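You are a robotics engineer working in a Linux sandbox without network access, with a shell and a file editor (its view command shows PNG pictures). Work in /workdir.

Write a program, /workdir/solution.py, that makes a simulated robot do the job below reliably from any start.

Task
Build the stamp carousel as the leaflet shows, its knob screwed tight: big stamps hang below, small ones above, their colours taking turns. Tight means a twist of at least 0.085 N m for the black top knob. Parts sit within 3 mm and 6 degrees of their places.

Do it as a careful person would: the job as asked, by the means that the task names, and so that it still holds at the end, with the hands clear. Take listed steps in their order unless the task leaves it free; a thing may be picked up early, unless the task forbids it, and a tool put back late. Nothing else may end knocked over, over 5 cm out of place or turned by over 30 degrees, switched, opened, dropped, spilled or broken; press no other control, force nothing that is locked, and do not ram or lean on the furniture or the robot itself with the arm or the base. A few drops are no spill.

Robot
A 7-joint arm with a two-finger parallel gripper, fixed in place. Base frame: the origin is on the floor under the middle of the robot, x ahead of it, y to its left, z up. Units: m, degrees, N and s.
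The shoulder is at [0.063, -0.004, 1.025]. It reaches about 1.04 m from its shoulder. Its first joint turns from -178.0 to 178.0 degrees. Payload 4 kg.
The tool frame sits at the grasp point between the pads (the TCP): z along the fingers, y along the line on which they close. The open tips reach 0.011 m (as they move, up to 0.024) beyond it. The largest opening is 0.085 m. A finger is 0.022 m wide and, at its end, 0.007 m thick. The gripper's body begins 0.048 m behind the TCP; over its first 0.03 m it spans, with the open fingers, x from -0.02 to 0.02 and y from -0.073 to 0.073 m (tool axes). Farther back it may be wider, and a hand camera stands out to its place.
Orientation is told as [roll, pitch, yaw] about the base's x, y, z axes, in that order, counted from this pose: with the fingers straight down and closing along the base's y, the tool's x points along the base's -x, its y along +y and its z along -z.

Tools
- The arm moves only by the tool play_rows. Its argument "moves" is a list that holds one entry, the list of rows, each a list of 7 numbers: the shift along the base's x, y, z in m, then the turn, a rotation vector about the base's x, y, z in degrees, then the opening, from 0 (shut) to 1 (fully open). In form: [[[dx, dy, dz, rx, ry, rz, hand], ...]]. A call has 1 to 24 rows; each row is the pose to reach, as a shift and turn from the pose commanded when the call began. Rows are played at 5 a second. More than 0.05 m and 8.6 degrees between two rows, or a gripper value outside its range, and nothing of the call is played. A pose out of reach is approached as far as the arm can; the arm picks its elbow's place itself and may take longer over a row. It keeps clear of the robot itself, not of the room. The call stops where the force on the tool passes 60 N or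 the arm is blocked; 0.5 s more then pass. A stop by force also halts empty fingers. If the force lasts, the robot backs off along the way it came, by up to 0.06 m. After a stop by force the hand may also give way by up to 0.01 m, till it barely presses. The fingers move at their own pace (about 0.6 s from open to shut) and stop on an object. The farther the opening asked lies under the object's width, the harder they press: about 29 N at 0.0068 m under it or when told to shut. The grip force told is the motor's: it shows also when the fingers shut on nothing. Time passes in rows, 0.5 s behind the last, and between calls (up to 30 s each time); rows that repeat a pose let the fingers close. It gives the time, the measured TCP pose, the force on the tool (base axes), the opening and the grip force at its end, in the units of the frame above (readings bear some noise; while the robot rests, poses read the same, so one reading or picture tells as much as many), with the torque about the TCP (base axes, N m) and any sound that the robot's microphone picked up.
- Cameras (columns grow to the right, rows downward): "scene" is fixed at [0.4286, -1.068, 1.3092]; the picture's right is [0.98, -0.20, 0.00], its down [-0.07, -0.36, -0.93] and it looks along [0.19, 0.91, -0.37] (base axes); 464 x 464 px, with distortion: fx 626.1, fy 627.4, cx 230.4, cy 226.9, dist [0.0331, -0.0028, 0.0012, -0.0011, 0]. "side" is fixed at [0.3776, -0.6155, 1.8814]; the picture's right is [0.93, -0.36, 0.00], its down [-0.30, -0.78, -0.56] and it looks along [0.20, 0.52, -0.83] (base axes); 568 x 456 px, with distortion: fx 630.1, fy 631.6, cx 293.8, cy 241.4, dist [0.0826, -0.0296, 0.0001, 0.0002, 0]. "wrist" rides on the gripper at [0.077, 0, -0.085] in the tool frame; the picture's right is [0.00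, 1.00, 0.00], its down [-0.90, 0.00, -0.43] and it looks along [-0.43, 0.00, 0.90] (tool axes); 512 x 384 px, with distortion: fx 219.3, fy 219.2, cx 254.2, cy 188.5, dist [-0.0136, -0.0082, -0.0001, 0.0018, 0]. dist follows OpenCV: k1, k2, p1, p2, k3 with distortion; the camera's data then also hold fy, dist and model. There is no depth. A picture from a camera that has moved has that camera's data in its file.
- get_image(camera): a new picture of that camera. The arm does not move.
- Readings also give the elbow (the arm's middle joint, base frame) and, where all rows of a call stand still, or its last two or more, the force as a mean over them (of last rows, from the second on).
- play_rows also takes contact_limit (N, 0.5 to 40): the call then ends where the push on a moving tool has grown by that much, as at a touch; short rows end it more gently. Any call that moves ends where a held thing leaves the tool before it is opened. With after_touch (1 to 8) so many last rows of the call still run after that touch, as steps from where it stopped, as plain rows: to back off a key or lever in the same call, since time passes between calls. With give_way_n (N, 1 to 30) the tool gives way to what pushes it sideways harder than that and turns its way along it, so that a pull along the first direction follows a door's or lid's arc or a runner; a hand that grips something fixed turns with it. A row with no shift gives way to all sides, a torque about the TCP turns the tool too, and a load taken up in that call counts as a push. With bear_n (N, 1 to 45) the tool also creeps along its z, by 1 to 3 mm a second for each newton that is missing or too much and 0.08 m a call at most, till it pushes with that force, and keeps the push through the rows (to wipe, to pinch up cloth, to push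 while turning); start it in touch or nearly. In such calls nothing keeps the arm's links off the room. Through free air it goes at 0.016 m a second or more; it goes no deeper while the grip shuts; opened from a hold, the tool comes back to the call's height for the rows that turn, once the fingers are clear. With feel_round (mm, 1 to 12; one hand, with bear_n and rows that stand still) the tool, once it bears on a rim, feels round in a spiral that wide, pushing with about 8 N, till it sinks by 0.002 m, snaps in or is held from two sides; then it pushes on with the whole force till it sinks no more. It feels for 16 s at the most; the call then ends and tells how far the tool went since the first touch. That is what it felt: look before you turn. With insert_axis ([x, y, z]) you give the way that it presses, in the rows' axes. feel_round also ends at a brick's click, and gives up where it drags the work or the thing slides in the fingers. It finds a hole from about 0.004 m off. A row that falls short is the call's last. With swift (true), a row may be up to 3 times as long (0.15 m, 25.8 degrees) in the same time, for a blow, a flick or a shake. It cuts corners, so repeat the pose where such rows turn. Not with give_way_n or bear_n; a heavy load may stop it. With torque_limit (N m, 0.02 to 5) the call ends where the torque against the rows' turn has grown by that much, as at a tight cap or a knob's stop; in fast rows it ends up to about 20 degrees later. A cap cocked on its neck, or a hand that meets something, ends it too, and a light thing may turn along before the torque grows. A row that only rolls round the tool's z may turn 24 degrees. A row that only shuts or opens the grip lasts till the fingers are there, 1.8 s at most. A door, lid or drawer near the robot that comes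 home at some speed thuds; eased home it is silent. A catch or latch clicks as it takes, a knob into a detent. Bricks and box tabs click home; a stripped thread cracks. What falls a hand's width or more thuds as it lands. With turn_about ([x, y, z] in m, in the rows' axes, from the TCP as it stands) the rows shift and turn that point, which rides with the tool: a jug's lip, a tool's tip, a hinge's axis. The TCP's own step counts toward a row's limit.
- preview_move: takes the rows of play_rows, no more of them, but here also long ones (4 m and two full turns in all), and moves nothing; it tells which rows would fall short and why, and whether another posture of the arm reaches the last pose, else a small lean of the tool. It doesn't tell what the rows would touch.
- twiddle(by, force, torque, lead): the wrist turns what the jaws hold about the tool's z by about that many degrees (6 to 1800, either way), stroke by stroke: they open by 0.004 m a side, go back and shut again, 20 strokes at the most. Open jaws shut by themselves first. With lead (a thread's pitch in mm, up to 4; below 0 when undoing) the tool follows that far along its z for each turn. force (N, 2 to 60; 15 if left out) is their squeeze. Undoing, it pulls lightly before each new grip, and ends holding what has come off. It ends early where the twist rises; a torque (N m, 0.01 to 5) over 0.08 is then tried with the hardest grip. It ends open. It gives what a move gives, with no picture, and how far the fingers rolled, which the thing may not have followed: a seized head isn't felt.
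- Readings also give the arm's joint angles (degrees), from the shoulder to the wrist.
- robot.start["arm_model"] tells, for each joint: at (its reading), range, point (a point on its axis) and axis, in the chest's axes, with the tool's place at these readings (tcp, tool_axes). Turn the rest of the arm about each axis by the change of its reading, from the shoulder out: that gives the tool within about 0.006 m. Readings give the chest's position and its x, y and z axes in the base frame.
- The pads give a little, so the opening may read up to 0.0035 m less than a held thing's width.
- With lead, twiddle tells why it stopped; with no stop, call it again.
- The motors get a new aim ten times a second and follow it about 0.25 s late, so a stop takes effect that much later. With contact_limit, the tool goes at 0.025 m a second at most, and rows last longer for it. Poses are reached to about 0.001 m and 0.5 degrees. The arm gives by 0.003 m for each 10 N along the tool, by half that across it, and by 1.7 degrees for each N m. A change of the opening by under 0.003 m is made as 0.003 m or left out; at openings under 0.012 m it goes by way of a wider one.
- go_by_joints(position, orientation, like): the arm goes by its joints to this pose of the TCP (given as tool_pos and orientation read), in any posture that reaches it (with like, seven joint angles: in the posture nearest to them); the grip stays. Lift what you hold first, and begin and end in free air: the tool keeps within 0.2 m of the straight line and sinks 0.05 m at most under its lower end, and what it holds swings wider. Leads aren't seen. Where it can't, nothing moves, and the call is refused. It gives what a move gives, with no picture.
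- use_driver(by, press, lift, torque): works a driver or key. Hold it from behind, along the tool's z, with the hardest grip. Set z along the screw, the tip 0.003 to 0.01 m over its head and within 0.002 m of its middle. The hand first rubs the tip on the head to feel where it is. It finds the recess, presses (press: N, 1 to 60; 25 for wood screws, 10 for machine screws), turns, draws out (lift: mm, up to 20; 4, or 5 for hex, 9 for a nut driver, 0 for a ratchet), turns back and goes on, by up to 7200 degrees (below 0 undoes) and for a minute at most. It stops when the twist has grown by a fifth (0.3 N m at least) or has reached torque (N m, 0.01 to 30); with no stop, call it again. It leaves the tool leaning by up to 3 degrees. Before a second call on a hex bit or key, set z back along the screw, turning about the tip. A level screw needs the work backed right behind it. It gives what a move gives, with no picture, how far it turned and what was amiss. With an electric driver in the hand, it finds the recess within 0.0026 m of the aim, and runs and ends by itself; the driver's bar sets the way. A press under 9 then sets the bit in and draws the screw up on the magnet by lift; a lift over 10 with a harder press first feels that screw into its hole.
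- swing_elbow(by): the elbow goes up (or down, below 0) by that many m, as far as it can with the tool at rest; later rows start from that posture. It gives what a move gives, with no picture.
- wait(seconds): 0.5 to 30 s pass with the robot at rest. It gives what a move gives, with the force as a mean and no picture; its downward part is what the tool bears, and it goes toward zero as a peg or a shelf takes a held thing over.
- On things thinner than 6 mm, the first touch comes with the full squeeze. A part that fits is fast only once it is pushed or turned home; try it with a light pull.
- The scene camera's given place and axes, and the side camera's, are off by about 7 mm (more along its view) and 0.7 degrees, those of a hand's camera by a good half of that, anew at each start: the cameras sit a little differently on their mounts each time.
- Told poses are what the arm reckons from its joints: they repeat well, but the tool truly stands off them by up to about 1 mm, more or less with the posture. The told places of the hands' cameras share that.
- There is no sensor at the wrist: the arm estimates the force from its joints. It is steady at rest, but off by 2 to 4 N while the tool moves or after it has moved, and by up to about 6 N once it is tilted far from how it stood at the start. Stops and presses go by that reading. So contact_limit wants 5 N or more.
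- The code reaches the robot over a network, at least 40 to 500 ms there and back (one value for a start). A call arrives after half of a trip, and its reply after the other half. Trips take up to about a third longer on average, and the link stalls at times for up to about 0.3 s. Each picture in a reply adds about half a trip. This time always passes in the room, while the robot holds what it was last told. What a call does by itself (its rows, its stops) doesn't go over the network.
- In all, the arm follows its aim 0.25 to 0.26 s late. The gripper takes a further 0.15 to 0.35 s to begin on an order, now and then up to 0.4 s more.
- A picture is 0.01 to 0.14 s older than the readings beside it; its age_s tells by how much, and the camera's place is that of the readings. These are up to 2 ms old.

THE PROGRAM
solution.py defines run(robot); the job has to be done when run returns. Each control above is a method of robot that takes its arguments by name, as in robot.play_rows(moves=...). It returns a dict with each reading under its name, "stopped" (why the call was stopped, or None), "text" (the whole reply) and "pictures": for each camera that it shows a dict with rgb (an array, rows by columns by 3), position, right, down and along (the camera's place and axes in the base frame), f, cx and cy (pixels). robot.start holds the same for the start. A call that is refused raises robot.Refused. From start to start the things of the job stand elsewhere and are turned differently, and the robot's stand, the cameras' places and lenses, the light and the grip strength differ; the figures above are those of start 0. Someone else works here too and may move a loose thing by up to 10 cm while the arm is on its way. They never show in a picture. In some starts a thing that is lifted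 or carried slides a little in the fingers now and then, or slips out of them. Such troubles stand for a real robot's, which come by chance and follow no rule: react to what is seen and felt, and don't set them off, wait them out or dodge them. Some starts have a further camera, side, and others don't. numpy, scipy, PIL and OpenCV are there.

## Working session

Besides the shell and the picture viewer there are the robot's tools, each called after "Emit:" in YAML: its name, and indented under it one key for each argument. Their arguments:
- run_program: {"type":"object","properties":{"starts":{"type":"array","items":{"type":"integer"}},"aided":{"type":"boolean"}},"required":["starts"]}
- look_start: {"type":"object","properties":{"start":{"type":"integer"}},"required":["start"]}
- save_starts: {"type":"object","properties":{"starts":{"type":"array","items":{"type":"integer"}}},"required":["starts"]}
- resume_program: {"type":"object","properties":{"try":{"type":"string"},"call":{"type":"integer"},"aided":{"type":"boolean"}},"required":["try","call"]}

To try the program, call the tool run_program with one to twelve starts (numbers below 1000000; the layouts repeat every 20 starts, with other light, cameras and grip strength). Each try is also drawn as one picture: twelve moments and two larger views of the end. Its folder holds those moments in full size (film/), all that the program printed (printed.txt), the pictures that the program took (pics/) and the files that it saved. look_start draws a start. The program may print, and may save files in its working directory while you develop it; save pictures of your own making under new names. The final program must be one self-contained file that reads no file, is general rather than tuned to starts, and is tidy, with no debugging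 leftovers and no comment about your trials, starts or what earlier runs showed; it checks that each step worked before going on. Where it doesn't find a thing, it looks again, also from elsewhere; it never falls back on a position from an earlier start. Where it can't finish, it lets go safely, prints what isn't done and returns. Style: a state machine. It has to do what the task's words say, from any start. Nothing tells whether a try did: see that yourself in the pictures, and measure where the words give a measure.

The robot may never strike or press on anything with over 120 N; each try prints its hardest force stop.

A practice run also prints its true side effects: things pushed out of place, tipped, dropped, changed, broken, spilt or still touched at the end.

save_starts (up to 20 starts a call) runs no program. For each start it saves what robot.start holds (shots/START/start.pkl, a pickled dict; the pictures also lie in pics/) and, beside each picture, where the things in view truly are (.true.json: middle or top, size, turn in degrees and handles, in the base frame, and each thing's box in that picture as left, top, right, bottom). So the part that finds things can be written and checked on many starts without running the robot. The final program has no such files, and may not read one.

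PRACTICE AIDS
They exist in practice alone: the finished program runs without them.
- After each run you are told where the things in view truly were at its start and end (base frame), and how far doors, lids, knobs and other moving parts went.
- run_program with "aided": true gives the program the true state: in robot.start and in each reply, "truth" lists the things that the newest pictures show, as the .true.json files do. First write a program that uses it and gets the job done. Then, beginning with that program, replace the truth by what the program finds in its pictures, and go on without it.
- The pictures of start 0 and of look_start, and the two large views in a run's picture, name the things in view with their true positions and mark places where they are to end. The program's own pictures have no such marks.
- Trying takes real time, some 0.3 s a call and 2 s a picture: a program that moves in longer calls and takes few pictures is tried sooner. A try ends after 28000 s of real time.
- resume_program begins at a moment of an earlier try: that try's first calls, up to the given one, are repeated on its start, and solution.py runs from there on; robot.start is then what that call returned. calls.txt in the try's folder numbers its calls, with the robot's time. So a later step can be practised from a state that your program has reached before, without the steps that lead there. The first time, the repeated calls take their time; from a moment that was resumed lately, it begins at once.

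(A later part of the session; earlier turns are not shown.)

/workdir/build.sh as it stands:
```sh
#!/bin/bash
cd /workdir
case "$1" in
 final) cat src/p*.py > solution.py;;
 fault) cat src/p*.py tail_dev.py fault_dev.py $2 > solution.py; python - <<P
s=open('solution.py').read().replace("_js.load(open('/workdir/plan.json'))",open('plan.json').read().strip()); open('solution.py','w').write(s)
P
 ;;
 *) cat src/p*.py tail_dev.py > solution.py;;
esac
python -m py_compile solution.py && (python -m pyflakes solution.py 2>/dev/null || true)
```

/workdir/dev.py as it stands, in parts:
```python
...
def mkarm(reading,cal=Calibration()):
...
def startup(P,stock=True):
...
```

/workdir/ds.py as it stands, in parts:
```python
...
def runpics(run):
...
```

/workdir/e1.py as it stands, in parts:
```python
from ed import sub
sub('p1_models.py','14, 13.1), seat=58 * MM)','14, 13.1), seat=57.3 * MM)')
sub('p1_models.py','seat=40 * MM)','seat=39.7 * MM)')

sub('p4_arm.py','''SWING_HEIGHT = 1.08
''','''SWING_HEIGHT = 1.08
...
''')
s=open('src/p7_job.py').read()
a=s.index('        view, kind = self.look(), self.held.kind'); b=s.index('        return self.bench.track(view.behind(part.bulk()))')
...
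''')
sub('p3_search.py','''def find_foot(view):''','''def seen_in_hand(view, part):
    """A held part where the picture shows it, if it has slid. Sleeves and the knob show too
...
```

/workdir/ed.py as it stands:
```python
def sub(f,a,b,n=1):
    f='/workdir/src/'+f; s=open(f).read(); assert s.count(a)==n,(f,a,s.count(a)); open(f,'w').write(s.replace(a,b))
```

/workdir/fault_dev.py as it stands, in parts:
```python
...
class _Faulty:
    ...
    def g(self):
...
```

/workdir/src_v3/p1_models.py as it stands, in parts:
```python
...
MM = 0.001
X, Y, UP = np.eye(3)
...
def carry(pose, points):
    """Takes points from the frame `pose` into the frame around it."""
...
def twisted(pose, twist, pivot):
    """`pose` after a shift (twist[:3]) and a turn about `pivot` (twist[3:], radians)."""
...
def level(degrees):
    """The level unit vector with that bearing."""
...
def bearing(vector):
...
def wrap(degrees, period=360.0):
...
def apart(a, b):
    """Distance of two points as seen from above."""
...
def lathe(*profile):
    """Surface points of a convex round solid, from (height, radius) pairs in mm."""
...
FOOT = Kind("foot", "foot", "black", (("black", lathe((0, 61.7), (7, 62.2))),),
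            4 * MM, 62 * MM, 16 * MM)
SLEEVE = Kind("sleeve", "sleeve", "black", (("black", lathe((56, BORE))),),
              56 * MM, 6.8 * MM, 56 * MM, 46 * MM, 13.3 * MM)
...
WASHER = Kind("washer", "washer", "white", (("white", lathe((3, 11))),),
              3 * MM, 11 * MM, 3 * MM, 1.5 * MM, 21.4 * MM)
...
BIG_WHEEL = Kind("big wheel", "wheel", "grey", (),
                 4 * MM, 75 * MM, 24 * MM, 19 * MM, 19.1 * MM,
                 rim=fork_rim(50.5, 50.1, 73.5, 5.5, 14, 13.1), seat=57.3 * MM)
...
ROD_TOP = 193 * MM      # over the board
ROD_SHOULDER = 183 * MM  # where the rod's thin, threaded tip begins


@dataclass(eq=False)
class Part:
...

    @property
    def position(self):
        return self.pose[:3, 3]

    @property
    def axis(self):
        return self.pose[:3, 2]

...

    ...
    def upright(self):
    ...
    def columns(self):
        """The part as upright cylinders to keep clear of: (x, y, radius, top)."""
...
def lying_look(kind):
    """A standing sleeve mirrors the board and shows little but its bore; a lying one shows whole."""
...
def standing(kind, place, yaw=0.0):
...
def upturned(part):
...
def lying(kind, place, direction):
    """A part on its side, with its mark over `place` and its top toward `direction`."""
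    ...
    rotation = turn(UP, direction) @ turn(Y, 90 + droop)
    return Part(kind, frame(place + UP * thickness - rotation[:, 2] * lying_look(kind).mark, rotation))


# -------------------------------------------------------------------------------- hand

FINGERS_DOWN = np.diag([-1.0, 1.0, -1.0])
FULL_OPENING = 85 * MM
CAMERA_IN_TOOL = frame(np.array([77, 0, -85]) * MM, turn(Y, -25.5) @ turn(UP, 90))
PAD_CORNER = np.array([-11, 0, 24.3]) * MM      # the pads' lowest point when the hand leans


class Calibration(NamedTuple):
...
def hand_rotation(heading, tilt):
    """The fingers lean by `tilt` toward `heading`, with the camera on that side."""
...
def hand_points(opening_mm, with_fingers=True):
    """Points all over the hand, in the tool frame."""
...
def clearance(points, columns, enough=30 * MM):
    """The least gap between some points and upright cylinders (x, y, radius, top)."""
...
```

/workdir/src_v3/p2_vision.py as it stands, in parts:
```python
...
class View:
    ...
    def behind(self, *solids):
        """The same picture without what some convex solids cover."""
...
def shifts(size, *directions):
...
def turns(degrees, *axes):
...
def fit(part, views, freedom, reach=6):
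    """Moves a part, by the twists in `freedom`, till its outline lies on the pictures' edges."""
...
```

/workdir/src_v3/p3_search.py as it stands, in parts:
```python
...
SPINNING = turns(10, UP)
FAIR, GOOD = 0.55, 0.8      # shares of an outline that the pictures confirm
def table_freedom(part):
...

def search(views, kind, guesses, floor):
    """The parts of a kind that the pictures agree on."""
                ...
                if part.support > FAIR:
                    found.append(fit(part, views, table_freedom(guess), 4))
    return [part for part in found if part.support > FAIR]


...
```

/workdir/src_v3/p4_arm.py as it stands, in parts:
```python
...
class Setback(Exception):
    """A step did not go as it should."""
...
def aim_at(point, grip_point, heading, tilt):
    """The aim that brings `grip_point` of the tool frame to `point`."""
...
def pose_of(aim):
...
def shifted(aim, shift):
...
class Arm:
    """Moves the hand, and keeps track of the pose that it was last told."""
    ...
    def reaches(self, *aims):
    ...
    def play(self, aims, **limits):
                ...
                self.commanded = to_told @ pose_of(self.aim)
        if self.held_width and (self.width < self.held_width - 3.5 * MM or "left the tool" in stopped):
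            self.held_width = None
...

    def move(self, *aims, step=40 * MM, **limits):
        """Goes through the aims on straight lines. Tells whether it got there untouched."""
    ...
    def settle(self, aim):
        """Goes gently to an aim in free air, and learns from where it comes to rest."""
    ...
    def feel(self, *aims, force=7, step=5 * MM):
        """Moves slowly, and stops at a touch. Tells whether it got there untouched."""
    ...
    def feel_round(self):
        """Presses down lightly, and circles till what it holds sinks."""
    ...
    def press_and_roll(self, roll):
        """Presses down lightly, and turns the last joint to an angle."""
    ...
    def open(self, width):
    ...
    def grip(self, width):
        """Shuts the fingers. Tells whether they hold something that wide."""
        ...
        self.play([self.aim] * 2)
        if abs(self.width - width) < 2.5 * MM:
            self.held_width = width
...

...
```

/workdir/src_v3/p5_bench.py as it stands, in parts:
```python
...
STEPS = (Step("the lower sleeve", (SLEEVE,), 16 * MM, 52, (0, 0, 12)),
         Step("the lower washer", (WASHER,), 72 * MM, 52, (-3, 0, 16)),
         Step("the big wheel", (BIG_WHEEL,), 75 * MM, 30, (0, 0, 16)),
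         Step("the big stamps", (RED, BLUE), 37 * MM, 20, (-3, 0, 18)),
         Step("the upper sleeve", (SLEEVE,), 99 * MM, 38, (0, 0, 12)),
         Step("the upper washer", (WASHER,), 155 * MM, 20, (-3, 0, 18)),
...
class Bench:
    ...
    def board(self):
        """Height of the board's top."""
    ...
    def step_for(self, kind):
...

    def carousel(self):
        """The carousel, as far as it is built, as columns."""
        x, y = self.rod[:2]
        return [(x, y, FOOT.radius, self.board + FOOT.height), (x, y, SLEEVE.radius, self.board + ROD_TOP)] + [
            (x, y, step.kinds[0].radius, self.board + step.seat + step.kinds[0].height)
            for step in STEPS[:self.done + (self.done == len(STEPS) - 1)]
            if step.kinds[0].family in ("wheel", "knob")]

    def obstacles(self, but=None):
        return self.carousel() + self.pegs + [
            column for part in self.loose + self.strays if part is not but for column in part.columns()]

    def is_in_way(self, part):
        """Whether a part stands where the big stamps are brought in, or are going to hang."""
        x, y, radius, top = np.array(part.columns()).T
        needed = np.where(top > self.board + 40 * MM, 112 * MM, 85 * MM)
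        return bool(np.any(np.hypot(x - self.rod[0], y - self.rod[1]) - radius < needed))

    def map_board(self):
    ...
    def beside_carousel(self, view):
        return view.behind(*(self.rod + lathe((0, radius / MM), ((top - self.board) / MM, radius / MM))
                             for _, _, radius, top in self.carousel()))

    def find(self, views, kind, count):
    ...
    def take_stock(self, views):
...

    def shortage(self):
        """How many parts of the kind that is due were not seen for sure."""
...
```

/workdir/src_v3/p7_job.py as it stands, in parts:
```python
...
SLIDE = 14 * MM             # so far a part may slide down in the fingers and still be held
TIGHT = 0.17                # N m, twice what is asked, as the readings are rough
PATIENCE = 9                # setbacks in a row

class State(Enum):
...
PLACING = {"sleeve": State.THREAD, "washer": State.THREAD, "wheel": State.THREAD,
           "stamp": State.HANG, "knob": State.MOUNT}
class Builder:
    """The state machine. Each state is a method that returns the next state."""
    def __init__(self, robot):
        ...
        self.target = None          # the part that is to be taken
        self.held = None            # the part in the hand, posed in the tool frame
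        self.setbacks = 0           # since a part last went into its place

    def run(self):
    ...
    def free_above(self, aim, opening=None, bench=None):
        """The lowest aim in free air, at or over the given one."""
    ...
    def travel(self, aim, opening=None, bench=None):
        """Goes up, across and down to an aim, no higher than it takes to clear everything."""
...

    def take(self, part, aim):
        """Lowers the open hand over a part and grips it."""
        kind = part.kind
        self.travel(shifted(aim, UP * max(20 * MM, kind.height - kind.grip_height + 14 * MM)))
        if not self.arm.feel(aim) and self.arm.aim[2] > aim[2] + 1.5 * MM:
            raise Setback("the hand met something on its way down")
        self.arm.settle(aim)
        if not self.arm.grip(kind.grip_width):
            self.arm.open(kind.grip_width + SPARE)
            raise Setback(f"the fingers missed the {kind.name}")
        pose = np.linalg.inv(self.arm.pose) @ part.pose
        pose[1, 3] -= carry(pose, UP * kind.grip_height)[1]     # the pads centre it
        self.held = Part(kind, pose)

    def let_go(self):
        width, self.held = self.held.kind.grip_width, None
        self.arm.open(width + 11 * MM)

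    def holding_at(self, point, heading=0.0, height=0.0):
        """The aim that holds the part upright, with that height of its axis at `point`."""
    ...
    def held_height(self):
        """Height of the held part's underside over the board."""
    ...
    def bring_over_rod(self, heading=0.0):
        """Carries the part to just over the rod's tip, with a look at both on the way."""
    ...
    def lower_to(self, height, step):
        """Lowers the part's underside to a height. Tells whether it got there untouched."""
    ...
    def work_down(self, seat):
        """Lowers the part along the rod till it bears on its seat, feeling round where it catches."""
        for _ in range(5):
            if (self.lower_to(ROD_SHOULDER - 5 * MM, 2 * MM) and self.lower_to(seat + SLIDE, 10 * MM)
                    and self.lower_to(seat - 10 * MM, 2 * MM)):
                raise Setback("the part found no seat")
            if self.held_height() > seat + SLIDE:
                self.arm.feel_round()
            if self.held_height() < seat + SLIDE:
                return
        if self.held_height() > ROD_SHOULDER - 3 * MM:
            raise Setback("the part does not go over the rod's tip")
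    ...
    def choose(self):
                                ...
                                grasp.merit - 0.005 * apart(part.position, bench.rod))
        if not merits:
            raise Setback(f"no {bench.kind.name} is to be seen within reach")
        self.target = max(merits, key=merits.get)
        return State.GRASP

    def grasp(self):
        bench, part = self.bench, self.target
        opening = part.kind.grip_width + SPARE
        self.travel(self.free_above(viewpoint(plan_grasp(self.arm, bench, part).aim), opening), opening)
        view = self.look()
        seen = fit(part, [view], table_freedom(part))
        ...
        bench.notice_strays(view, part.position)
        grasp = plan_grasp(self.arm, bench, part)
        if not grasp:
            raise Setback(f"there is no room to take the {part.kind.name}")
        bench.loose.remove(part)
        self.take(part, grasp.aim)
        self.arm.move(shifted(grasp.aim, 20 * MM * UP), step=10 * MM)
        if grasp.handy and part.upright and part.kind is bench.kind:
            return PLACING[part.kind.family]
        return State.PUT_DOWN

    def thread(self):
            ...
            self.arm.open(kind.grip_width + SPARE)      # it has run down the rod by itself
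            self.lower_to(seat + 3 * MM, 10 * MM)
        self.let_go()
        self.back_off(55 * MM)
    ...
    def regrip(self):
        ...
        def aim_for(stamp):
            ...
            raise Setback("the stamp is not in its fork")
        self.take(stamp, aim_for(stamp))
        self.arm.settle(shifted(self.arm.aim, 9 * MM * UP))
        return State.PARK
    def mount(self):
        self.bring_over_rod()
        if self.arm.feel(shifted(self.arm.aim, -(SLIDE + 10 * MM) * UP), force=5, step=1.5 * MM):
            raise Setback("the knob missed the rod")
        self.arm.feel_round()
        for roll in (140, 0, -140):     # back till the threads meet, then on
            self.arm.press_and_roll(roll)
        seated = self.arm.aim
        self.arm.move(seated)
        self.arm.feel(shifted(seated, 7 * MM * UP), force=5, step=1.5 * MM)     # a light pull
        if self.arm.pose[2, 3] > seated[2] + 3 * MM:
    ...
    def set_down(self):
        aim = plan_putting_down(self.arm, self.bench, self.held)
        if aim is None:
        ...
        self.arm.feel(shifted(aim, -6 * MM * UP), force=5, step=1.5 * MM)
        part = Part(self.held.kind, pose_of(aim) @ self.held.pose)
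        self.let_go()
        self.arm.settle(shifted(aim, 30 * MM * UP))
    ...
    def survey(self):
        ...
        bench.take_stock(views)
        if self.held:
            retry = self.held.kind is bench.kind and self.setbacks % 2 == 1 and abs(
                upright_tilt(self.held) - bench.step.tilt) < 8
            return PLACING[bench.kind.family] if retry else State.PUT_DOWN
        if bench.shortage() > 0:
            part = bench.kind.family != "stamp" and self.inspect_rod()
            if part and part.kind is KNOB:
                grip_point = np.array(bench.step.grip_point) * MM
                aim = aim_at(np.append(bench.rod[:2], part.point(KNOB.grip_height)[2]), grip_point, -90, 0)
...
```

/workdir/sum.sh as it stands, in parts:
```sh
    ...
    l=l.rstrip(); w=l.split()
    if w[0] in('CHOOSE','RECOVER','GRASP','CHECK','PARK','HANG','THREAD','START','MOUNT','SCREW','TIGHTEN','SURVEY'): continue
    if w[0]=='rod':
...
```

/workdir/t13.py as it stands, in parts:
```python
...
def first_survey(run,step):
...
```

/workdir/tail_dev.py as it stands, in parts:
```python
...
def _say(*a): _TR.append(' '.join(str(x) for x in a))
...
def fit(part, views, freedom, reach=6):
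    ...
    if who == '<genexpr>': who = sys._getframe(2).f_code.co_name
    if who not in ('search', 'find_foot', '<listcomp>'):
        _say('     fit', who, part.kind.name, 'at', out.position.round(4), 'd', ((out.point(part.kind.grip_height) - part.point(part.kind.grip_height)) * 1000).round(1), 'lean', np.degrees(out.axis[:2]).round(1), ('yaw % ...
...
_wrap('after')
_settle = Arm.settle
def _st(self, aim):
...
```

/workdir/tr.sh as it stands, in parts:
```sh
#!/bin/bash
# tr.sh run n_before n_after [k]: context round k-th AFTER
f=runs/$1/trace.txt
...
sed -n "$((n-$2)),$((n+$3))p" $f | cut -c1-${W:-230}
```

```bash
cd /workdir; cat > src/p6_plans.py <<'E'


# ------------------------------------------------------------------------------ grasps

SPARE = 15 * MM     # by so much the fingers open wider than a part
ROOMY = 9 * MM      # more room round the hand than this is no better


class Use(Enum):
    """What a hold is good for."""
    PLACE = auto()      # the part can go on to its place
    TURN_UP = auto()    # it has fallen over, and can be set down a quarter turn more upright
    SHIFT = auto()      # it can only be set down elsewhere, the way it was


class Hold(NamedTuple):
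    """A way to have a part between the pads."""
    use: Use
    height: float       # of the held spot, along the part's axis
    width: float
    heading: float
    tilt: float
    cost: float = 0.0


class Grasp(NamedTuple):
    merit: float        # the room round the hand, less something for awkwardness
    hold: Hold
    aim: np.ndarray
    entry: np.ndarray   # the aim from which the hand comes in


def viewpoint(aim):
    """The aim from which a part is looked at before it is taken."""
    return shifted(aim, 30 * MM * (UP - level(aim[3])))


def entry_over(aim, kind):
    return shifted(aim, UP * max(20 * MM, kind.height - kind.grip_height + 14 * MM))


def grip_point_for(step, tilt, height):
    """Where a part goes between the pads, so that they keep off a floor that far under it."""
    point, room = np.array(step.grip_point) * MM, height - min(0.2 * height, MM)
    sine, cosine = np.sin(np.radians(tilt)), np.cos(np.radians(tilt))
    if (point - PAD_CORNER) @ (sine, 0, -cosine) <= room:
        return point
    inward = min(room / max(2 * sine, 1e-6), -PAD_CORNER[0])
    return PAD_CORNER + (inward, 0, (inward * sine - room) / cosine)


def holds(part, step, is_flat):
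    """The ways to hold a part: the handy ones, and the makeshift ones."""
    kind, tilts = part.kind, (0, 15, 30, 45, 60)
    usual = kind.grip_height, kind.grip_width
    if not part.lies:
        use, tilt = (Use.PLACE, 0 if is_flat else step.tilt) if part.upright else (Use.TURN_UP, 55)
        headings = range(-165, 166, 15)
        return ([Hold(use, *usual, heading, tilt, is_flat * ROOMY) for heading in headings],
                [Hold(Use.SHIFT, *usual, heading, tilt, 20 * MM) for heading in headings for tilt in tilts])
    along = bearing(-part.axis)
    grips = [(usual, angle, skew) for angle in (0, 180) for skew in (0, -15, 15, -30, 30)]
    grips += [((0.1 * kind.height, 2 * kind.radius), angle, skew) for angle in (0, 180) for skew in (-15, 0, 15)]
    grips += [((0.5 * kind.height, kind.height), angle, skew) for angle in (90, 270) for skew in (-15, 0, 15)]
    return ([Hold(Use.TURN_UP, *usual, along, tilt) for tilt in (55, 45)],
            [Hold(Use.SHIFT, *spot, wrap(along + angle + skew), tilt, (20 + abs(skew) / 6 + (spot != usual)) * MM)
             for spot, angle, skew in grips for tilt in tilts])


def try_hold(arm, bench, part, hold, over_floor):
    """The grasp for a hold: from above or else, to get under the wheels, from the side. None
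    if the arm does not reach or has no room."""
    grip_point = grip_point_for(bench.step_for(part.kind), hold.tilt, over_floor)
    aim = aim_at(part.point(hold.height), grip_point, hold.heading, hold.tilt)
    if not arm.reaches(aim, viewpoint(aim), shifted(aim, 80 * MM * UP)):
        return None
    points = hand_points(round((hold.width + SPARE) / MM))
    entry, cost = entry_over(aim, part.kind), hold.cost + abs(hold.heading) * 0.015 * MM
    room = bench.room(carry(pose_of(aim), points), part)
    if room < 1.5 * MM and bench.wheel and hold.use is not Use.PLACE:
        entry, cost = shifted(aim, 15 * MM * UP - 40 * MM * level(hold.heading)), cost + 3 * MM
        room = min(bench.room(carry(pose_of(on_way), points), part, headroom) for on_way, headroom
                   in ((entry, 0), ((entry + aim) / 2, HEADROOM), (aim, HEADROOM)))
    return Grasp(min(room, ROOMY) - cost, hold, aim, entry) if room >= 1.5 * MM else None


def plan_grasp(arm, bench, part, makeshift=True):
    """The best way to take a part, or None."""
    kind = part.kind
    floor = min(part.position[2], part.point(kind.height)[2], bench.board)
    over_floor = kind.grip_width / 2 if part.lies else part.point(kind.grip_height)[2] - floor
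    for rank in holds(part, bench.step_for(kind), over_floor < 5 * MM)[:1 + makeshift]:
        grasps = [grasp for hold in rank if (grasp := try_hold(arm, bench, part, hold, over_floor))]
        if grasps:
            return max(grasps, key=lambda grasp: grasp.merit)
    return None


def between_pads(part, tool, hold):
    """A part in the tool frame, after the closing pads have centred it and set it square."""
    pose = np.linalg.inv(tool) @ part.pose
    spot, axis = carry(pose, UP * hold.height), pose[:3, 2]
    square = axis * ((0, 1, 0) if abs(axis[1]) > 0.7 else (1, 0, 1))
    twist = np.append(-spot[1] * Y, np.cross(axis, square / np.linalg.norm(square)))
    return Part(part.kind, twisted(pose, twist, spot))


def upright_tilt(held):
    """The hand's tilt at which the part that it holds is upright."""
    return float(np.degrees(np.arctan2(held.axis[0], -held.axis[2])))


def plan_putting_down(arm, bench, held, hold):
    """An aim that sets the held part on a free place of the board, from which it can be taken
    well; or None."""
    kind, tilt = held.kind, hold.tilt if hold.use is Use.SHIFT else upright_tilt(held)
    if abs(tilt) > 90:      # a part that was on its head is laid on its side
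        tilt -= np.copysign(90, tilt)
    points, obstacles = hand_points(round((hold.width + SPARE) / MM)), bench.obstacles()
    middle = held.point(kind.height / 2)
    bulk = np.concatenate([held.bulk(), hand_points(round(hold.width / MM))])
    height = -((bulk - middle) @ hand_rotation(0, tilt)[2]).min()
    enough = max(kind.radius, kind.height / 2) + 30 * MM
    places = sorted(bench.places, key=lambda place: -min(clearance(place[None], obstacles, 0.2), enough))
    best_merit, best_aim = -1.0, None
    for place in [place for place in places if not bench.is_in_way(standing(kind, place))][:40]:
        for heading in sorted(range(-150, 181, 30), key=abs):
            aim = aim_at(place + UP * height, middle, heading, tilt)
            part = at_rest(Part(kind, pose_of(aim) @ held.pose), bench.board)
            if bench.is_in_way(part) or not arm.reaches(aim, shifted(aim, 120 * MM * UP)):
                continue
            room = min(clearance(carry(pose_of(aim), points), obstacles),
                       min(clearance(np.array([[x, y, bench.board]]), obstacles, 0.2) - radius
                           for x, y, radius, _ in part.columns()))
            grasp = room > 4 * MM and plan_grasp(arm, bench, part, makeshift=False)
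            merit = grasp.merit + grasp.hold.cost + min(room, ROOMY) if grasp else -0.5
            if merit > 1.6 * ROOMY:
                return aim
            if room > 4 * MM and merit > best_merit:
                best_merit, best_aim = merit, aim
    return best_aim
E
cat > e2.py <<'E'
from ed import sub
sub('p1_models.py','''    @property
    def look(self):''','''    @property
    def lies(self):
        """Whether it is on its side."""
        return abs(self.axis[2]) <= 0.7

    @property
    def look(self):''')
sub('p1_models.py','''rotation[:, 2] * lying_look(kind).mark, rotation))
''','''rotation[:, 2] * lying_look(kind).mark, rotation))


def at_rest(part, floor):
    """A part after it has been let go just over a floor of that height."""
    place = np.append(part.point(part.look.mark)[:2], floor)
    if part.lies:
        return lying(part.kind, place, bearing(part.axis))
    stood = standing(part.kind, place, part.yaw)
    return stood if part.upright else upturned(stood)
''')
sub('p1_models.py','''ROD_SHOULDER = 183 * MM  # where the rod's thin, threaded tip begins
''','''ROD_SHOULDER = 183 * MM  # where the rod's thin, threaded tip begins
HEADROOM = 33 * MM      # free height under the hanging stamps
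''')
sub('p3_search.py','''                    found.append(fit(part, views, table_freedom(guess), 4))
''','''                    found.append(flat_or_propped(part, views))
''')
sub('p3_search.py','''def search(views, kind''','''def flat_or_propped(part, views):
    """A part fitted to all pictures: flat on its floor, unless they show that it is propped up."""
    flat = fit(part, views, table_freedom(part), 4)
    if flat.support > GOOD or len(views) < 3 or not (part.lies or part.kind.rim):
        return flat
    propped = fit(flat, views, shifts(4 * MM, X, Y, UP) + turns(4, X, Y) + SPINNING)
    return propped if propped.support > flat.support + 0.2 else flat


def search(views, kind''')
sub('p4_arm.py','''(self.width < self.held_width - 3.5 * MM or''','''(self.width < 0.75 * self.held_width or''')
sub('p4_arm.py','''        if abs(self.width - width) < 2.5 * MM:''','''        if abs(self.width - width) < max(2.5 * MM, 0.12 * width):''')
sub('p5_bench.py','''    def carousel(self):
        """The carousel, as far as it is built, as columns."""
        x, y = self.rod[:2]
        return [(x, y, FOOT.radius, self.board + FOOT.height), (x, y, SLEEVE.radius, self.board + ROD_TOP)] + [
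            (x, y, step.kinds[0].radius, self.board + step.seat + step.kinds[0].height)
            for step in STEPS[:self.done + (self.done == len(STEPS) - 1)]
            if step.kinds[0].family in ("wheel", "knob")]

    def obstacles(self, but=None):
        return self.carousel() + self.pegs + [
            column for part in self.loose + self.strays if part is not but for column in part.columns()]
''','''    def carousel(self):
        """The carousel, as far as it is built, as cylinders: (radius, bottom, top) over the board."""
        return [(FOOT.radius, 0, FOOT.height), (SLEEVE.radius, 0, ROD_TOP)] + [
            (step.kinds[0].radius, HEADROOM, step.seat + step.kinds[0].height)
            for step in STEPS[:self.done + (self.done == len(STEPS) - 1)]
            if step.kinds[0].family in ("wheel", "knob")]

    def obstacles(self, but=None, under=np.inf):
        """Columns round everything that reaches down under a height over the board."""
        parts = [part for part in self.loose + self.strays if part is not but]
        return self.pegs + [column for part in parts for column in part.columns()] + [
            (*self.rod[:2], radius, self.board + top) for radius, bottom, top in self.carousel() if bottom < under]

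    def room(self, points, but, headroom=0.0):
        """The gap round some points, of which those within `headroom` may be under the wheels."""
        low = points[:, 2] < self.board + headroom
        return min(clearance(points[~low], self.obstacles(but)), clearance(points[low], self.obstacles(but, HEADROOM)))
''')
sub('p5_bench.py','''        return view.behind(*(self.rod + lathe((0, radius / MM), ((top - self.board) / MM, radius / MM))
                             for _, _, radius, top in self.carousel()))
''','''        return view.behind(*(self.rod + lathe((bottom / MM, radius / MM), (top / MM, radius / MM))
                             for radius, bottom, top in self.carousel()))
''')
J='p7_job.py'
sub(J,'PATIENCE = 9                # setbacks in a row','''DEEPEST = ROD_TOP - 60 * MM  # an upright hand brings a part no lower, or the rod meets its palm
PATIENCE = 14               # setbacks in a row''')
sub(J,'''        self.held = None            # the part in the hand, posed in the tool frame
''','''        self.held = None            # the part in the hand, posed in the tool frame
        self.hold = None            # how it is held
''')
sub(J,'''    def take(self, part, aim):
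        """Lowers the open hand over a part and grips it."""
        kind = part.kind
        self.travel(shifted(aim, UP * max(20 * MM, kind.height - kind.grip_height + 14 * MM)))
        if not self.arm.feel(aim) and self.arm.aim[2] > aim[2] + 1.5 * MM:
            raise Setback("the hand met something on its way down")
        self.arm.settle(aim)
        if not self.arm.grip(kind.grip_width):
            self.arm.open(kind.grip_width + SPARE)
            raise Setback(f"the fingers missed the {kind.name}")
        pose = np.linalg.inv(self.arm.pose) @ part.pose
        pose[1, 3] -= carry(pose, UP * kind.grip_height)[1]     # the pads centre it
        self.held = Part(kind, pose)

    def let_go(self):
        width, self.held = self.held.kind.grip_width, None
        self.arm.open(width + 11 * MM)
''','''    def take(self, part, grasp, spare=SPARE):
        """Brings the open hand round a part and grips it."""
        _, hold, aim, entry = grasp
        self.travel(entry, hold.width + spare)
        if self.arm.feel(aim) or np.linalg.norm(self.arm.aim[:3] - aim[:3]) < 2.5 * MM:
            self.arm.settle(aim)
            if self.arm.grip(hold.width):
                self.held, self.hold = between_pads(part, self.arm.pose, hold), hold
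                return
            self.arm.open(hold.width + spare)
        self.arm.settle(entry)
        raise Setback(f"the fingers did not get hold of the {part.kind.name}")

    def let_go(self):
        self.held = None
        self.arm.open(self.hold.width + 11 * MM)

    def can_place(self):
        return self.hold.use is Use.PLACE and self.held.kind is self.bench.kind
''')
sub(J,'''        """Lowers the part along the rod till it bears on its seat, feeling round where it catches."""
        for _ in range(5):
            if (self.lower_to(ROD_SHOULDER - 5 * MM, 2 * MM) and self.lower_to(seat + SLIDE, 10 * MM)
                    and self.lower_to(seat - 10 * MM, 2 * MM)):
                raise Setback("the part found no seat")
            if self.held_height() > seat + SLIDE:
                self.arm.feel_round()
            if self.held_height() < seat + SLIDE:
                return
''','''        """Lowers the part along the rod till it bears on its seat, or as far as the hand can go.
        Where it catches, it is felt round."""
        near = max(seat + SLIDE, DEEPEST if self.hold.tilt == 0 else 0)
        for _ in range(5):
            if self.lower_to(ROD_SHOULDER - 5 * MM, 2 * MM) and self.lower_to(near, 10 * MM):
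                if near == seat + SLIDE and self.lower_to(seat - 10 * MM, 2 * MM):
                    raise Setback("the part found no seat")
                return
            if self.held_height() > near:
                self.arm.feel_round()
            if self.held_height() < near:
                return
''')
sub(J,'''        if not merits:
            raise Setback(f"no {bench.kind.name} is to be seen within reach")
        self.target = max(merits, key=merits.get)
''','''        self.target = max(merits, key=merits.get) if merits else next(
            (part for part in bench.neighbours() if plan_grasp(self.arm, bench, part)), None)
        if not self.target:
            raise Setback(f"no {bench.kind.name} is to be seen within reach")
''')
sub('p5_bench.py','''    def shortage(self):''','''    def neighbours(self):
        """The parts that crowd one of the kind that is due, the nearest first."""
        due = [column for part in self.loose if part.kind is self.kind for column in part.columns()]
        gaps = {part: clearance(part.bulk() * (1, 1, 0), due, 40 * MM)
                for part in self.loose if due and part.kind is not self.kind}
        return sorted((part for part in gaps if gaps[part] < 40 * MM), key=gaps.get)

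    def shortage(self):''')
sub(J,'''        opening = part.kind.grip_width + SPARE
        self.travel(self.free_above(viewpoint(plan_grasp(self.arm, bench, part).aim), opening), opening)
''','''        grasp = plan_grasp(self.arm, bench, part)
        opening = grasp.hold.width + SPARE
        self.travel(self.free_above(viewpoint(grasp.aim), opening), opening)
''')
sub(J,'''        bench.loose.remove(part)
        self.take(part, grasp.aim)
        self.arm.move(shifted(grasp.aim, 20 * MM * UP), step=10 * MM)
        if grasp.handy and part.upright and part.kind is bench.kind:
            return PLACING[part.kind.family]
        return State.PUT_DOWN
''','''        self.take(part, grasp)
        bench.loose.remove(part)
        self.arm.move(grasp.entry, step=10 * MM)
        return PLACING[part.kind.family] if self.can_place() else State.PUT_DOWN
''')
sub(J,'''            self.lower_to(seat + 3 * MM, 10 * MM)
''','''            self.lower_to(max(seat + 3 * MM, DEEPEST), 10 * MM)
''')
sub(J,'''        self.take(stamp, aim_for(stamp))
''','''        aim, hold = aim_for(stamp), Hold(Use.PLACE, kind.grip_height, kind.grip_width, 0, bench.step.tilt)
        self.take(stamp, Grasp(0, hold, aim, entry_over(aim, kind)), 11 * MM)
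''')
sub(J,'''        self.bring_over_rod()
        if self.arm.feel(shifted(self.arm.aim, -(SLIDE + 10 * MM) * UP), force=5, step=1.5 * MM):
            raise Setback("the knob missed the rod")
        self.arm.feel_round()
        for roll in (140, 0, -140):     # back till the threads meet, then on
            self.arm.press_and_roll(roll)
''','''        self.bring_over_rod()
        wound_back = self.arm.aim[3] + 140 - self.arm.roll
        self.arm.settle(self.holding_at(self.bench.rod + UP * (ROD_TOP + SLIDE), wound_back))
        if self.arm.feel(shifted(self.arm.aim, -(SLIDE + 10 * MM) * UP), force=5, step=1.5 * MM):
            raise Setback("the knob missed the rod")
        self.arm.feel_round()
        for roll in (0, -140):
            self.arm.press_and_roll(roll)
''')
sub(J,'''plan_putting_down(self.arm, self.bench, self.held)''','''plan_putting_down(self.arm, self.bench, self.held, self.hold)''')
sub(J,'''        part = Part(self.held.kind, pose_of(aim) @ self.held.pose)
        self.let_go()''','''        part = at_rest(Part(self.held.kind, pose_of(aim) @ self.held.pose), self.bench.board)
        self.let_go()''')
sub(J,'''            retry = self.held.kind is bench.kind and self.setbacks % 2 == 1 and abs(
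                upright_tilt(self.held) - bench.step.tilt) < 8
            return PLACING[bench.kind.family] if retry else State.PUT_DOWN
''','''            return PLACING[bench.kind.family] if self.can_place() and self.setbacks % 2 else State.PUT_DOWN
''')
sub(J,'''                if self.held:
                    self.set_down()
                self.arm.settle(self.free_above(self.arm.aim))
''','''                if self.held:
                    self.set_down()
            with suppress(Setback, self.robot.Refused):
                if self.held:
                    self.lower_to(0, 5 * MM)
                    self.let_go()
                self.arm.settle(self.free_above(self.arm.aim))
''')
E
python e2.py && ./build.sh dev; python --version
cat > t15.py <<'E'
from t13 import *
import sys
def show(run,step):
    b,V=first_survey(run,step); b0=startup(runpics(run)); b.pegs,b.places=b0.pegs,b0.places
    if b.done>2: b.wheel=standing(BIG_WHEEL,b.rod+UP*.075)
    t=time.time(); b.take_stock(V); print(run,'stock %.1fs'%(time.time()-t),len(b.loose))
    arm=mkarm(runpics(run)[1][1],b.cal)
    for p in b.loose:
        if p.lies or p.kind is WASHER and p.position[2]<b.board+.005:
            t=time.time(); g=plan_grasp(arm,b,p); print('  ',p.kind.name,(p.position*1000).round(),round(bearing(p.axis)),'sup %.2f'%p.support,g and (round(g.merit*1000,1),g.hold.use.name,np.round(g.hold[1:5],3),(g.entry-g.aim)[:3]*1000),'%.1fs'%(time.time()-t))
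            if g:
                t=time.time(); held=between_pads(p,pose_of(g.aim),g.hold); b.loose.remove(p); a=plan_putting_down(arm,b,held,g.hold)
                q=at_rest(Part(p.kind,pose_of(a)@held.pose),b.board); g2=plan_grasp(arm,b,q); b.loose.insert(0,p)
                print('      put',np.round(a,3).tolist(),'->',q.upright,round(bearing(q.axis)),g2.hold.use.name,'%.1fs'%(time.time()-t))
if __name__=='__main__':
    show('023_start47',7); show('019_start32',0); show('019_start27',0)
E
python t15.py
```

```text
Python 3.13.15
023_start47 stock 1.2s 2
   small yellow stamp [649. -68. 754.] -38 sup 0.70 (-13.3, 'SHIFT', array([ 0.02,  0.05, 52.47, 60.  ]), array([ 0.,  0., 20.])) 0.2s
      put [0.554, 0.144, 0.768, 0.0, 60.0] -> False -90 TURN_UP 0.0s
019_start32 stock 2.1s 19
   sleeve [662. 103. 751.] -119 sup 0.92 (-13.3, 'SHIFT', array([  0.03,   0.06, -29.17,  30.  ]), array([ 0.,  0., 24.])) 0.2s
      put [0.567, 0.013, 0.772, -120.0, 30.0] -> False 150 TURN_UP 0.2s
019_start27 stock 1.9s 19
   sleeve [655.  12. 751.] 152 sup 0.97 (-21.7, 'SHIFT', array([ 0.03,  0.06, 46.87, 45.  ]), array([ 0.,  0., 24.])) 0.2s
      put [0.606, -0.066, 0.77, -90.0, 45.0] -> False 0 SHIFT 0.7s
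```

```bash
cd /workdir; cat > e2.py <<'E'
from ed import sub
sub('p1_models.py','''    if part.lies:
        return lying(part.kind, place, bearing(part.axis))
''','''    if part.lies:           # of a sleeve, either end may count as its top
        return lying(part.kind, place, 180 + wrap(bearing(part.axis) - 180, 180 if part.kind is SLEEVE else 360))
''')
E
python e2.py; ./build.sh dev; python t15.py | tail -3
```

```text
019_start27 stock 2.0s 19
   sleeve [655.  12. 751.] 152 sup 0.97 (-21.7, 'SHIFT', array([ 0.03,  0.06, 46.87, 45.  ]), array([ 0.,  0., 24.])) 0.2s
      put [0.586, -0.066, 0.77, -90.0, 45.0] -> False -180 TURN_UP 0.6s
```

Emit:
run_program:
  starts: [47,45]
  aided: true

```text
start 47: the program ran to its end; ended at 926 s after 451 calls; force stops 0; side effects: none; picture: runs/024_start47/film.png
truly, at the start (base frame, m): carousel foot middle [0.727, 0.021, 0.841], turned -89.0 degrees; steel sleeve middle [0.575, 0.079, 0.772], turned -89.0 degrees; white washer middle [0.628, 0.08, 0.754], turned -89.0 degrees; big stamp wheel middle [0.74, 0.196, 0.756], turned -89.0 degrees; big red stamp middle [0.627, 0.146, 0.773], turned -89.0 degrees; big blue stamp middle [0.569, 0.145, 0.773], turned -89.0 degrees; big red stamp middle [0.625, 0.208, 0.773], turned -89.0 degrees; big blue stamp middle [0.567, 0.207, 0.773], turned -89.0 degrees; big red stamp middle [0.566, 0.269, 0.773], turned -89.0 degrees; big blue stamp middle [0.624, 0.27, 0.773], turned -89.0 degrees; steel sleeve middle [0.579, -0.045, 0.772], turned -89.0 degrees; white washer middle [0.632, -0.043, 0.754], turned -89.0 degrees; small stamp wheel middle [0.756, -0.143, 0.756], turned -89.0 degrees; small green stamp middle [0.633, -0.109, 0.768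], turned -89.0 degrees; small yellow stamp middle [0.575, -0.111, 0.768], turned -89.0 degrees; small green stamp middle [0.635, -0.171, 0.768], turned -89.0 degrees
truly, at the end (base frame, m): carousel foot middle [0.727, 0.021, 0.841], turned -88.0 degrees; steel sleeve middle [0.727, 0.021, 0.871], turned -98.0 degrees; white washer middle [0.727, 0.021, 0.817], turned 93.0 degrees; big stamp wheel middle [0.727, 0.021, 0.831], turned -86.0 degrees; big red stamp middle [0.675, 0.046, 0.81], turned -147.0 degrees; big blue stamp middle [0.723, 0.076, 0.81], turned 153.0 degrees; big red stamp middle [0.774, 0.052, 0.81], turned 93.0 degrees; big blue stamp middle [0.778, -0.004, 0.81], turned 34.0 degrees; big red stamp middle [0.731, -0.037, 0.81], turned -26.0 degrees; big blue stamp middle [0.679, -0.012, 0.81], turned -86.0 degrees; steel sleeve middle [0.727, 0.021, 0.788], turned -96.0 degrees; white washer middle [0.727, 0.02, 0.9], turned -161.0 degrees; small stamp wheel middle [0.727, 0.021, 0.914], turned -88.0 degrees; small green stamp middle [0.691, 0.04, 0.896], turned -150.0 degrees; small yellow stamp middle [0.725, 0.06, 0.896], turned 150.0 degrees; small green stamp middle [0.761, 0.041, 0.896], turned 91.0 degrees
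Setback in THREAD: the part slipped out of the fingers
Setback in GRASP: the fingers did not get hold of the knob
The carousel is built, and its knob is tight.

start 45: the program ran to its end; ended at 834 s after 402 calls; force stops 0; side effects: none; picture: runs/024_start45/film.png
truly, at the start (base frame, m): carousel foot middle [0.72, 0.052, 0.841], turned -91.0 degrees; steel sleeve middle [0.571, 0.116, 0.772], turned -91.0 degrees; white washer middle [0.624, 0.116, 0.754], turned -91.0 degrees; big stamp wheel middle [0.739, 0.227, 0.756], turned -91.0 degrees; big red stamp middle [0.625, 0.182, 0.773], turned -91.0 degrees; big blue stamp middle [0.567, 0.183, 0.773], turned -91.0 degrees; big red stamp middle [0.625, 0.244, 0.773], turned -91.0 degrees; big blue stamp middle [0.567, 0.245, 0.773], turned -91.0 degrees; big red stamp middle [0.568, 0.307, 0.773], turned -91.0 degrees; big blue stamp middle [0.626, 0.306, 0.773], turned -91.0 degrees; steel sleeve middle [0.569, -0.007, 0.772], turned -91.0 degrees; white washer middle [0.622, -0.008, 0.754], turned -91.0 degrees; small stamp wheel middle [0.742, -0.113, 0.756], turned -91.0 degrees; small green stamp middle [0.621, -0.074, 0.768], turned -91.0 degrees; small yellow stamp middle [0.563, -0.073, 0.768], turned -91.0 degrees; small green stamp middle [0.62, -0.136, 0.768], turned -91.0 degrees
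truly, at the end (base frame, m): carousel foot middle [0.719, 0.052, 0.841], turned -90.0 degrees; steel sleeve middle [0.72, 0.052, 0.788], turned -89.0 degrees; white washer middle [0.72, 0.053, 0.9], turned -161.0 degrees; big stamp wheel middle [0.719, 0.052, 0.831], turned -89.0 degrees; big red stamp middle [0.669, 0.08, 0.81], turned -148.0 degrees; big blue stamp middle [0.717, 0.109, 0.81], turned 153.0 degrees; big red stamp middle [0.768, 0.081, 0.81], turned 93.0 degrees; big blue stamp middle [0.77, 0.025, 0.81], turned 34.0 degrees; big red stamp middle [0.722, -0.005, 0.81], turned -27.0 degrees; big blue stamp middle [0.67, 0.021, 0.81], turned -86.0 degrees; steel sleeve middle [0.72, 0.052, 0.871], turned -89.0 degrees; white washer middle [0.72, 0.052, 0.817], turned -152.0 degrees; small stamp wheel middle [0.72, 0.053, 0.914], turned -91.0 degrees; small green stamp middle [0.684, 0.073, 0.896], turned -149.0 degrees; small yellow stamp middle [0.721, 0.092, 0.896], turned 147.0 degrees; small green stamp middle [0.753, 0.072, 0.896], turned 90.0 degrees
The carousel is built, and its knob is tight.
```

```bash
cd /workdir; ./sum.sh 024_start47; W=190 ./tr.sh 024_start47 8 3 2; for r in 024_start45 024_start47; do grep -A12 "^MOUNT" runs/$r/trace.txt | grep -v "pic\|fit" | cut -c1-150; done; python drops.py 024
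```

```text
   STRAYS [('knob', LYING, [0.483, 0.11, 0.757], (0.96))]
   lost at [0.748, -0.144, 0.8463] call 231
AFTER t=389.5 step=6 fork=1 the part slipped out of the fingers THREAD
AFTER t=634.4 step=8 fork=1 the fingers did not get hold of the knob GRASP
PUT_DOWN t=666.3 step=8 fork=1
FINISH t=921.8 step=9 fork=1
     fit hung_stamp small yellow stamp at [ 0.6845 -0.0036  0.874 ] d [-0.5  1.4  0. ] lean [0. 0.]  sup 0.16/32
CHOOSE t=617.9 step=8 fork=1
GRASP t=617.9 step=8 fork=1
   pic 68 call 378
     fit grasp knob at [0.5968 0.0182 0.7439] d [-0.3  0.2  0. ] lean [0. 0.]  sup 1.00/43
   call 380 play_rows {'contact_limit': 7} [0.5969, 0.0187, 0.7728] F [0.4, -1.5, 2.3] w 0.0405  {}
     settle [0.5968, 0.0182, 0.7729, -150.0, 0.0] err [0.3 0.7 0.2] F [0.4, -1.6, 2.2]
     settle [0.5968, 0.0182, 0.7949, -150.0, 0.0] err [ 0.1 -0.1  0.6] F [1.1, 1.1, 1.9]
AFTER t=634.4 step=8 fork=1 the fingers did not get hold of the knob State.GRASP
RECOVER t=634.4 step=8 fork=1
     settle [0.5968, 0.0182, 0.8399, -150.0, 0.0] err [-0.2  0.3 -0.4] F [-1.0, -0.8, 1.3]
SURVEY t=637.0 step=8 fork=1
MOUNT t=592.7 step=8 fork=1
     settle [0.7196, 0.0514, 0.9806, 0.0, -0.0076] err [-0.7  0.2  0.1] F [-2.2, 2.4, 2.3]
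     settle [0.7191, 0.0516, 0.9806, 133.8, -0.0076] err [ 0.2  0.2 -0.1] F [-0.2, 0.7, -0.6]
   call 374 play_rows {'contact_limit': 5} [0.7201, 0.0524, 0.9649] F [0.7, 0.1, 1.1] w 0.0257 stopped in row 15: the force on the tool changed by as 
   call 375 play_rows {'bear_n': 8, 'insert_axis': [0, 0, -1], 'feel_round': 4} [0.7196, 0.0527, 0.965] F [2.5, 2.4, 8.7] w 0.0257  {'the tool went si
   call 376 play_rows {'bear_n': 8, 'insert_axis': [0, 0, -1]} [0.7192, 0.0527, 0.9642] F [-0.4, 4.0, 7.1] w 0.0257  {}
   call 377 play_rows {'bear_n': 8, 'insert_axis': [0, 0, -1]} [0.7197, 0.0529, 0.9638] F [2.6, 4.5, 7.7] w 0.0257  {}
   call 379 play_rows {'contact_limit': 5} [0.7191, 0.0528, 0.9639] F [1.8, 3.5, -0.6] w 0.0257 stopped in row 5: the force on the tool changed by as 
SCREW t=643.2 step=8 fork=1
   call 381 twiddle {'by': 900, 'force': 15, 'torque': 0.12, 'lead': 1.0} [0.7183, 0.0524, 0.9611] F [-1.5, 1.9, 2.4] w 0.0389  {'fingers rolled': 740
     settle [0.7193, 0.0514, 0.9598, -167.5457, 0.0] err [0.3 0.3 0.1] F [-1.6, 2.9, 0.2]
MOUNT t=688.5 step=8 fork=1
     settle [0.7268, 0.0205, 0.9799, 0.0, 0.1157] err [-0.3 -0.  -0.5] F [0.8, -1.2, 1.4]
     settle [0.7267, 0.0205, 0.9799, 131.7, 0.1157] err [-0.7  0.4 -0.4] F [-0.7, -0.3, 0.9]
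   call 421 play_rows {'contact_limit': 5} [0.727, 0.0205, 0.9627] F [0.4, -1.4, 2.8] w 0.0255 stopped in row 13: the force on the tool changed by as 
   call 422 play_rows {'bear_n': 8, 'insert_axis': [0, 0, -1], 'feel_round': 4} [0.7274, 0.0199, 0.9622] F [5.5, -0.6, 10.2] w 0.0255  {'the tool went
   call 423 play_rows {'bear_n': 8, 'insert_axis': [0, 0, -1]} [0.7265, 0.0199, 0.9614] F [5.9, -0.7, 7.3] w 0.0255  {}
   call 424 play_rows {'bear_n': 8, 'insert_axis': [0, 0, -1]} [0.7269, 0.0203, 0.9613] F [4.1, 0.1, 7.5] w 0.0255  {}
   call 426 play_rows {'contact_limit': 5} [0.726, 0.0206, 0.9613] F [3.4, -0.4, 0.9] w 0.0255 stopped in row 5: the force on the tool changed by as m
SCREW t=734.0 step=8 fork=1
   call 428 twiddle {'by': 900, 'force': 15, 'torque': 0.12, 'lead': 1.0} [0.7265, 0.0205, 0.9585] F [0.0, -1.2, 3.0] w 0.0393  {'fingers rolled': 900
     settle [0.7267, 0.0205, 0.9588, -150.2136, 0.0] err [-0.3  0.1 -0.4] F [0.1, 0.6, 3.1]
024_start47 231 w 0.0192 dt 2.6 from [ 0.748 -0.144  0.776] at [ 0.748 -0.144  0.846]
```

```bash
cd /workdir; W=210 ./tr.sh 024_start47 0 40 2 | grep -v "fit_wheel\|hung_stamp\|   pic" | head -24
```

```text
AFTER t=634.4 step=8 fork=1 the fingers did not get hold of the knob State.GRASP
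RECOVER t=634.4 step=8 fork=1
     settle [0.5968, 0.0182, 0.8399, -150.0, 0.0] err [-0.2  0.3 -0.4] F [-1.0, -0.8, 1.3]
SURVEY t=637.0 step=8 fork=1
     fit flat_or_propped knob at [0.6218 0.0352 0.7439] d [-0.2 -0.5  0. ] lean [0. 0.]  sup 0.96/81
     fit flat_or_propped knob at [ 0.4737 -0.2523  0.7439] d [-0.4  0.1  0. ] lean [0. 0.]  sup 0.30/47
   rod [0.7267 0.0205 0.7439] yaw 1.5 ['green', 'yellow', 'green', 'yellow', 'green', 'yellow'] knob [622, 35, 744] 0.96
CHOOSE t=652.8 step=8 fork=1
GRASP t=652.8 step=8 fork=1
     fit grasp knob at [0.6218 0.0356 0.7439] d [-0.1  0.3  0. ] lean [0. 0.]  sup 1.00/44
     fit flat_or_propped knob at [ 0.4799 -0.1724  0.7568] d [0.3 1.9 0. ] lean [ -0.2 -57.3]  sup 0.60/20
     fit flat_or_propped knob at [0.4804 0.2453 0.7568] d [ 0.  -0.2  0. ] lean [-5.4 57. ]  sup 0.67/15
   call 398 play_rows {'contact_limit': 7} [0.6134, 0.0354, 0.7712] F [0.6, -0.8, 3.2] w 0.0405  {}
     settle [0.6134, 0.0356, 0.7714, 0.0, 30.0] err [ 0.3 -0.3  0.1] F [0.8, -0.1, 3.3]
PUT_DOWN t=666.3 step=8 fork=1
   call 404 play_rows {'contact_limit': 5} [0.557, 0.1445, 0.7712] F [0.3, -1.7, 3.8] w 0.0255 stopped in row 15: the force on the tool changed by as much  {}
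     settle [0.5571, 0.1443, 0.8016, 0.0, 30.0] err [-0.1 -0.1  0.1] F [0.7, -1.3, 2.4]
CHOOSE t=676.6 step=8 fork=1
GRASP t=676.6 step=8 fork=1
     fit grasp knob at [0.5651 0.1446 0.7439] d [-0.2  0.2  0. ] lean [0. 0.]  sup 1.00/54
   call 411 play_rows {'contact_limit': 7} [0.5649, 0.1445, 0.7722] F [0.7, -1.0, 1.7] w 0.0413  {}
     settle [0.5651, 0.1446, 0.7729, 0.0, 0.0] err [0.  0.1 0. ] F [0.7, -0.9, 1.8]
MOUNT t=688.5 step=8 fork=1
     settle [0.7268, 0.0205, 0.9799, 0.0, 0.1157] err [-0.3 -0.  -0.5] F [0.8, -1.2, 1.4]
```

```bash
cd /workdir; sed -i "s/if who not in ('search', 'find_foot', '<listcomp>')/if who not in ('search', 'find_foot', '<listcomp>', 'flat_or_propped')/" tail_dev.py
python - <<'E'
s=open('tail_dev.py').read()
s=s.replace("_settle = Arm.settle","""_take = Builder.take
def _tk(self, part, grasp, *a):
    if grasp.hold.use is not Use.PLACE or grasp.hold.cost:
        _say('TAKE', part.kind.name, (part.position * 1000).round().astype(int).tolist(), 'dir %d' % bearing(part.axis) if part.lies else 'up' if part.upright else 'head', grasp.hold.use.name, 'h %.0f w %.0f hd %d tilt %d' % (grasp.hold.height * 1000, grasp.hold.width * 1000, grasp.hold.heading, grasp.hold.tilt), 'side' if apart(grasp.aim, grasp.entry) > .01 else '')
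    return _take(self, part, grasp, *a)
Builder.take = _tk
_settle = Arm.settle""")
open('tail_dev.py','w').write(s)
s=open('sum.sh').read().replace("'SURVEY')","'SURVEY','PUT_DOWN')").replace("|STRAYS","")
open('sum.sh','w').write(s)
E
echo '{"p":{"0":0.5,"1":0.5,"2":0.35,"3":0.25,"4":0.5,"5":0.5,"6":0.35,"7":0.25,"8":0.5},"rows":[0,12],"max":2}' > plan.json; ./build.sh fault; cp -r src src_v4
```

```text
(no output)
```

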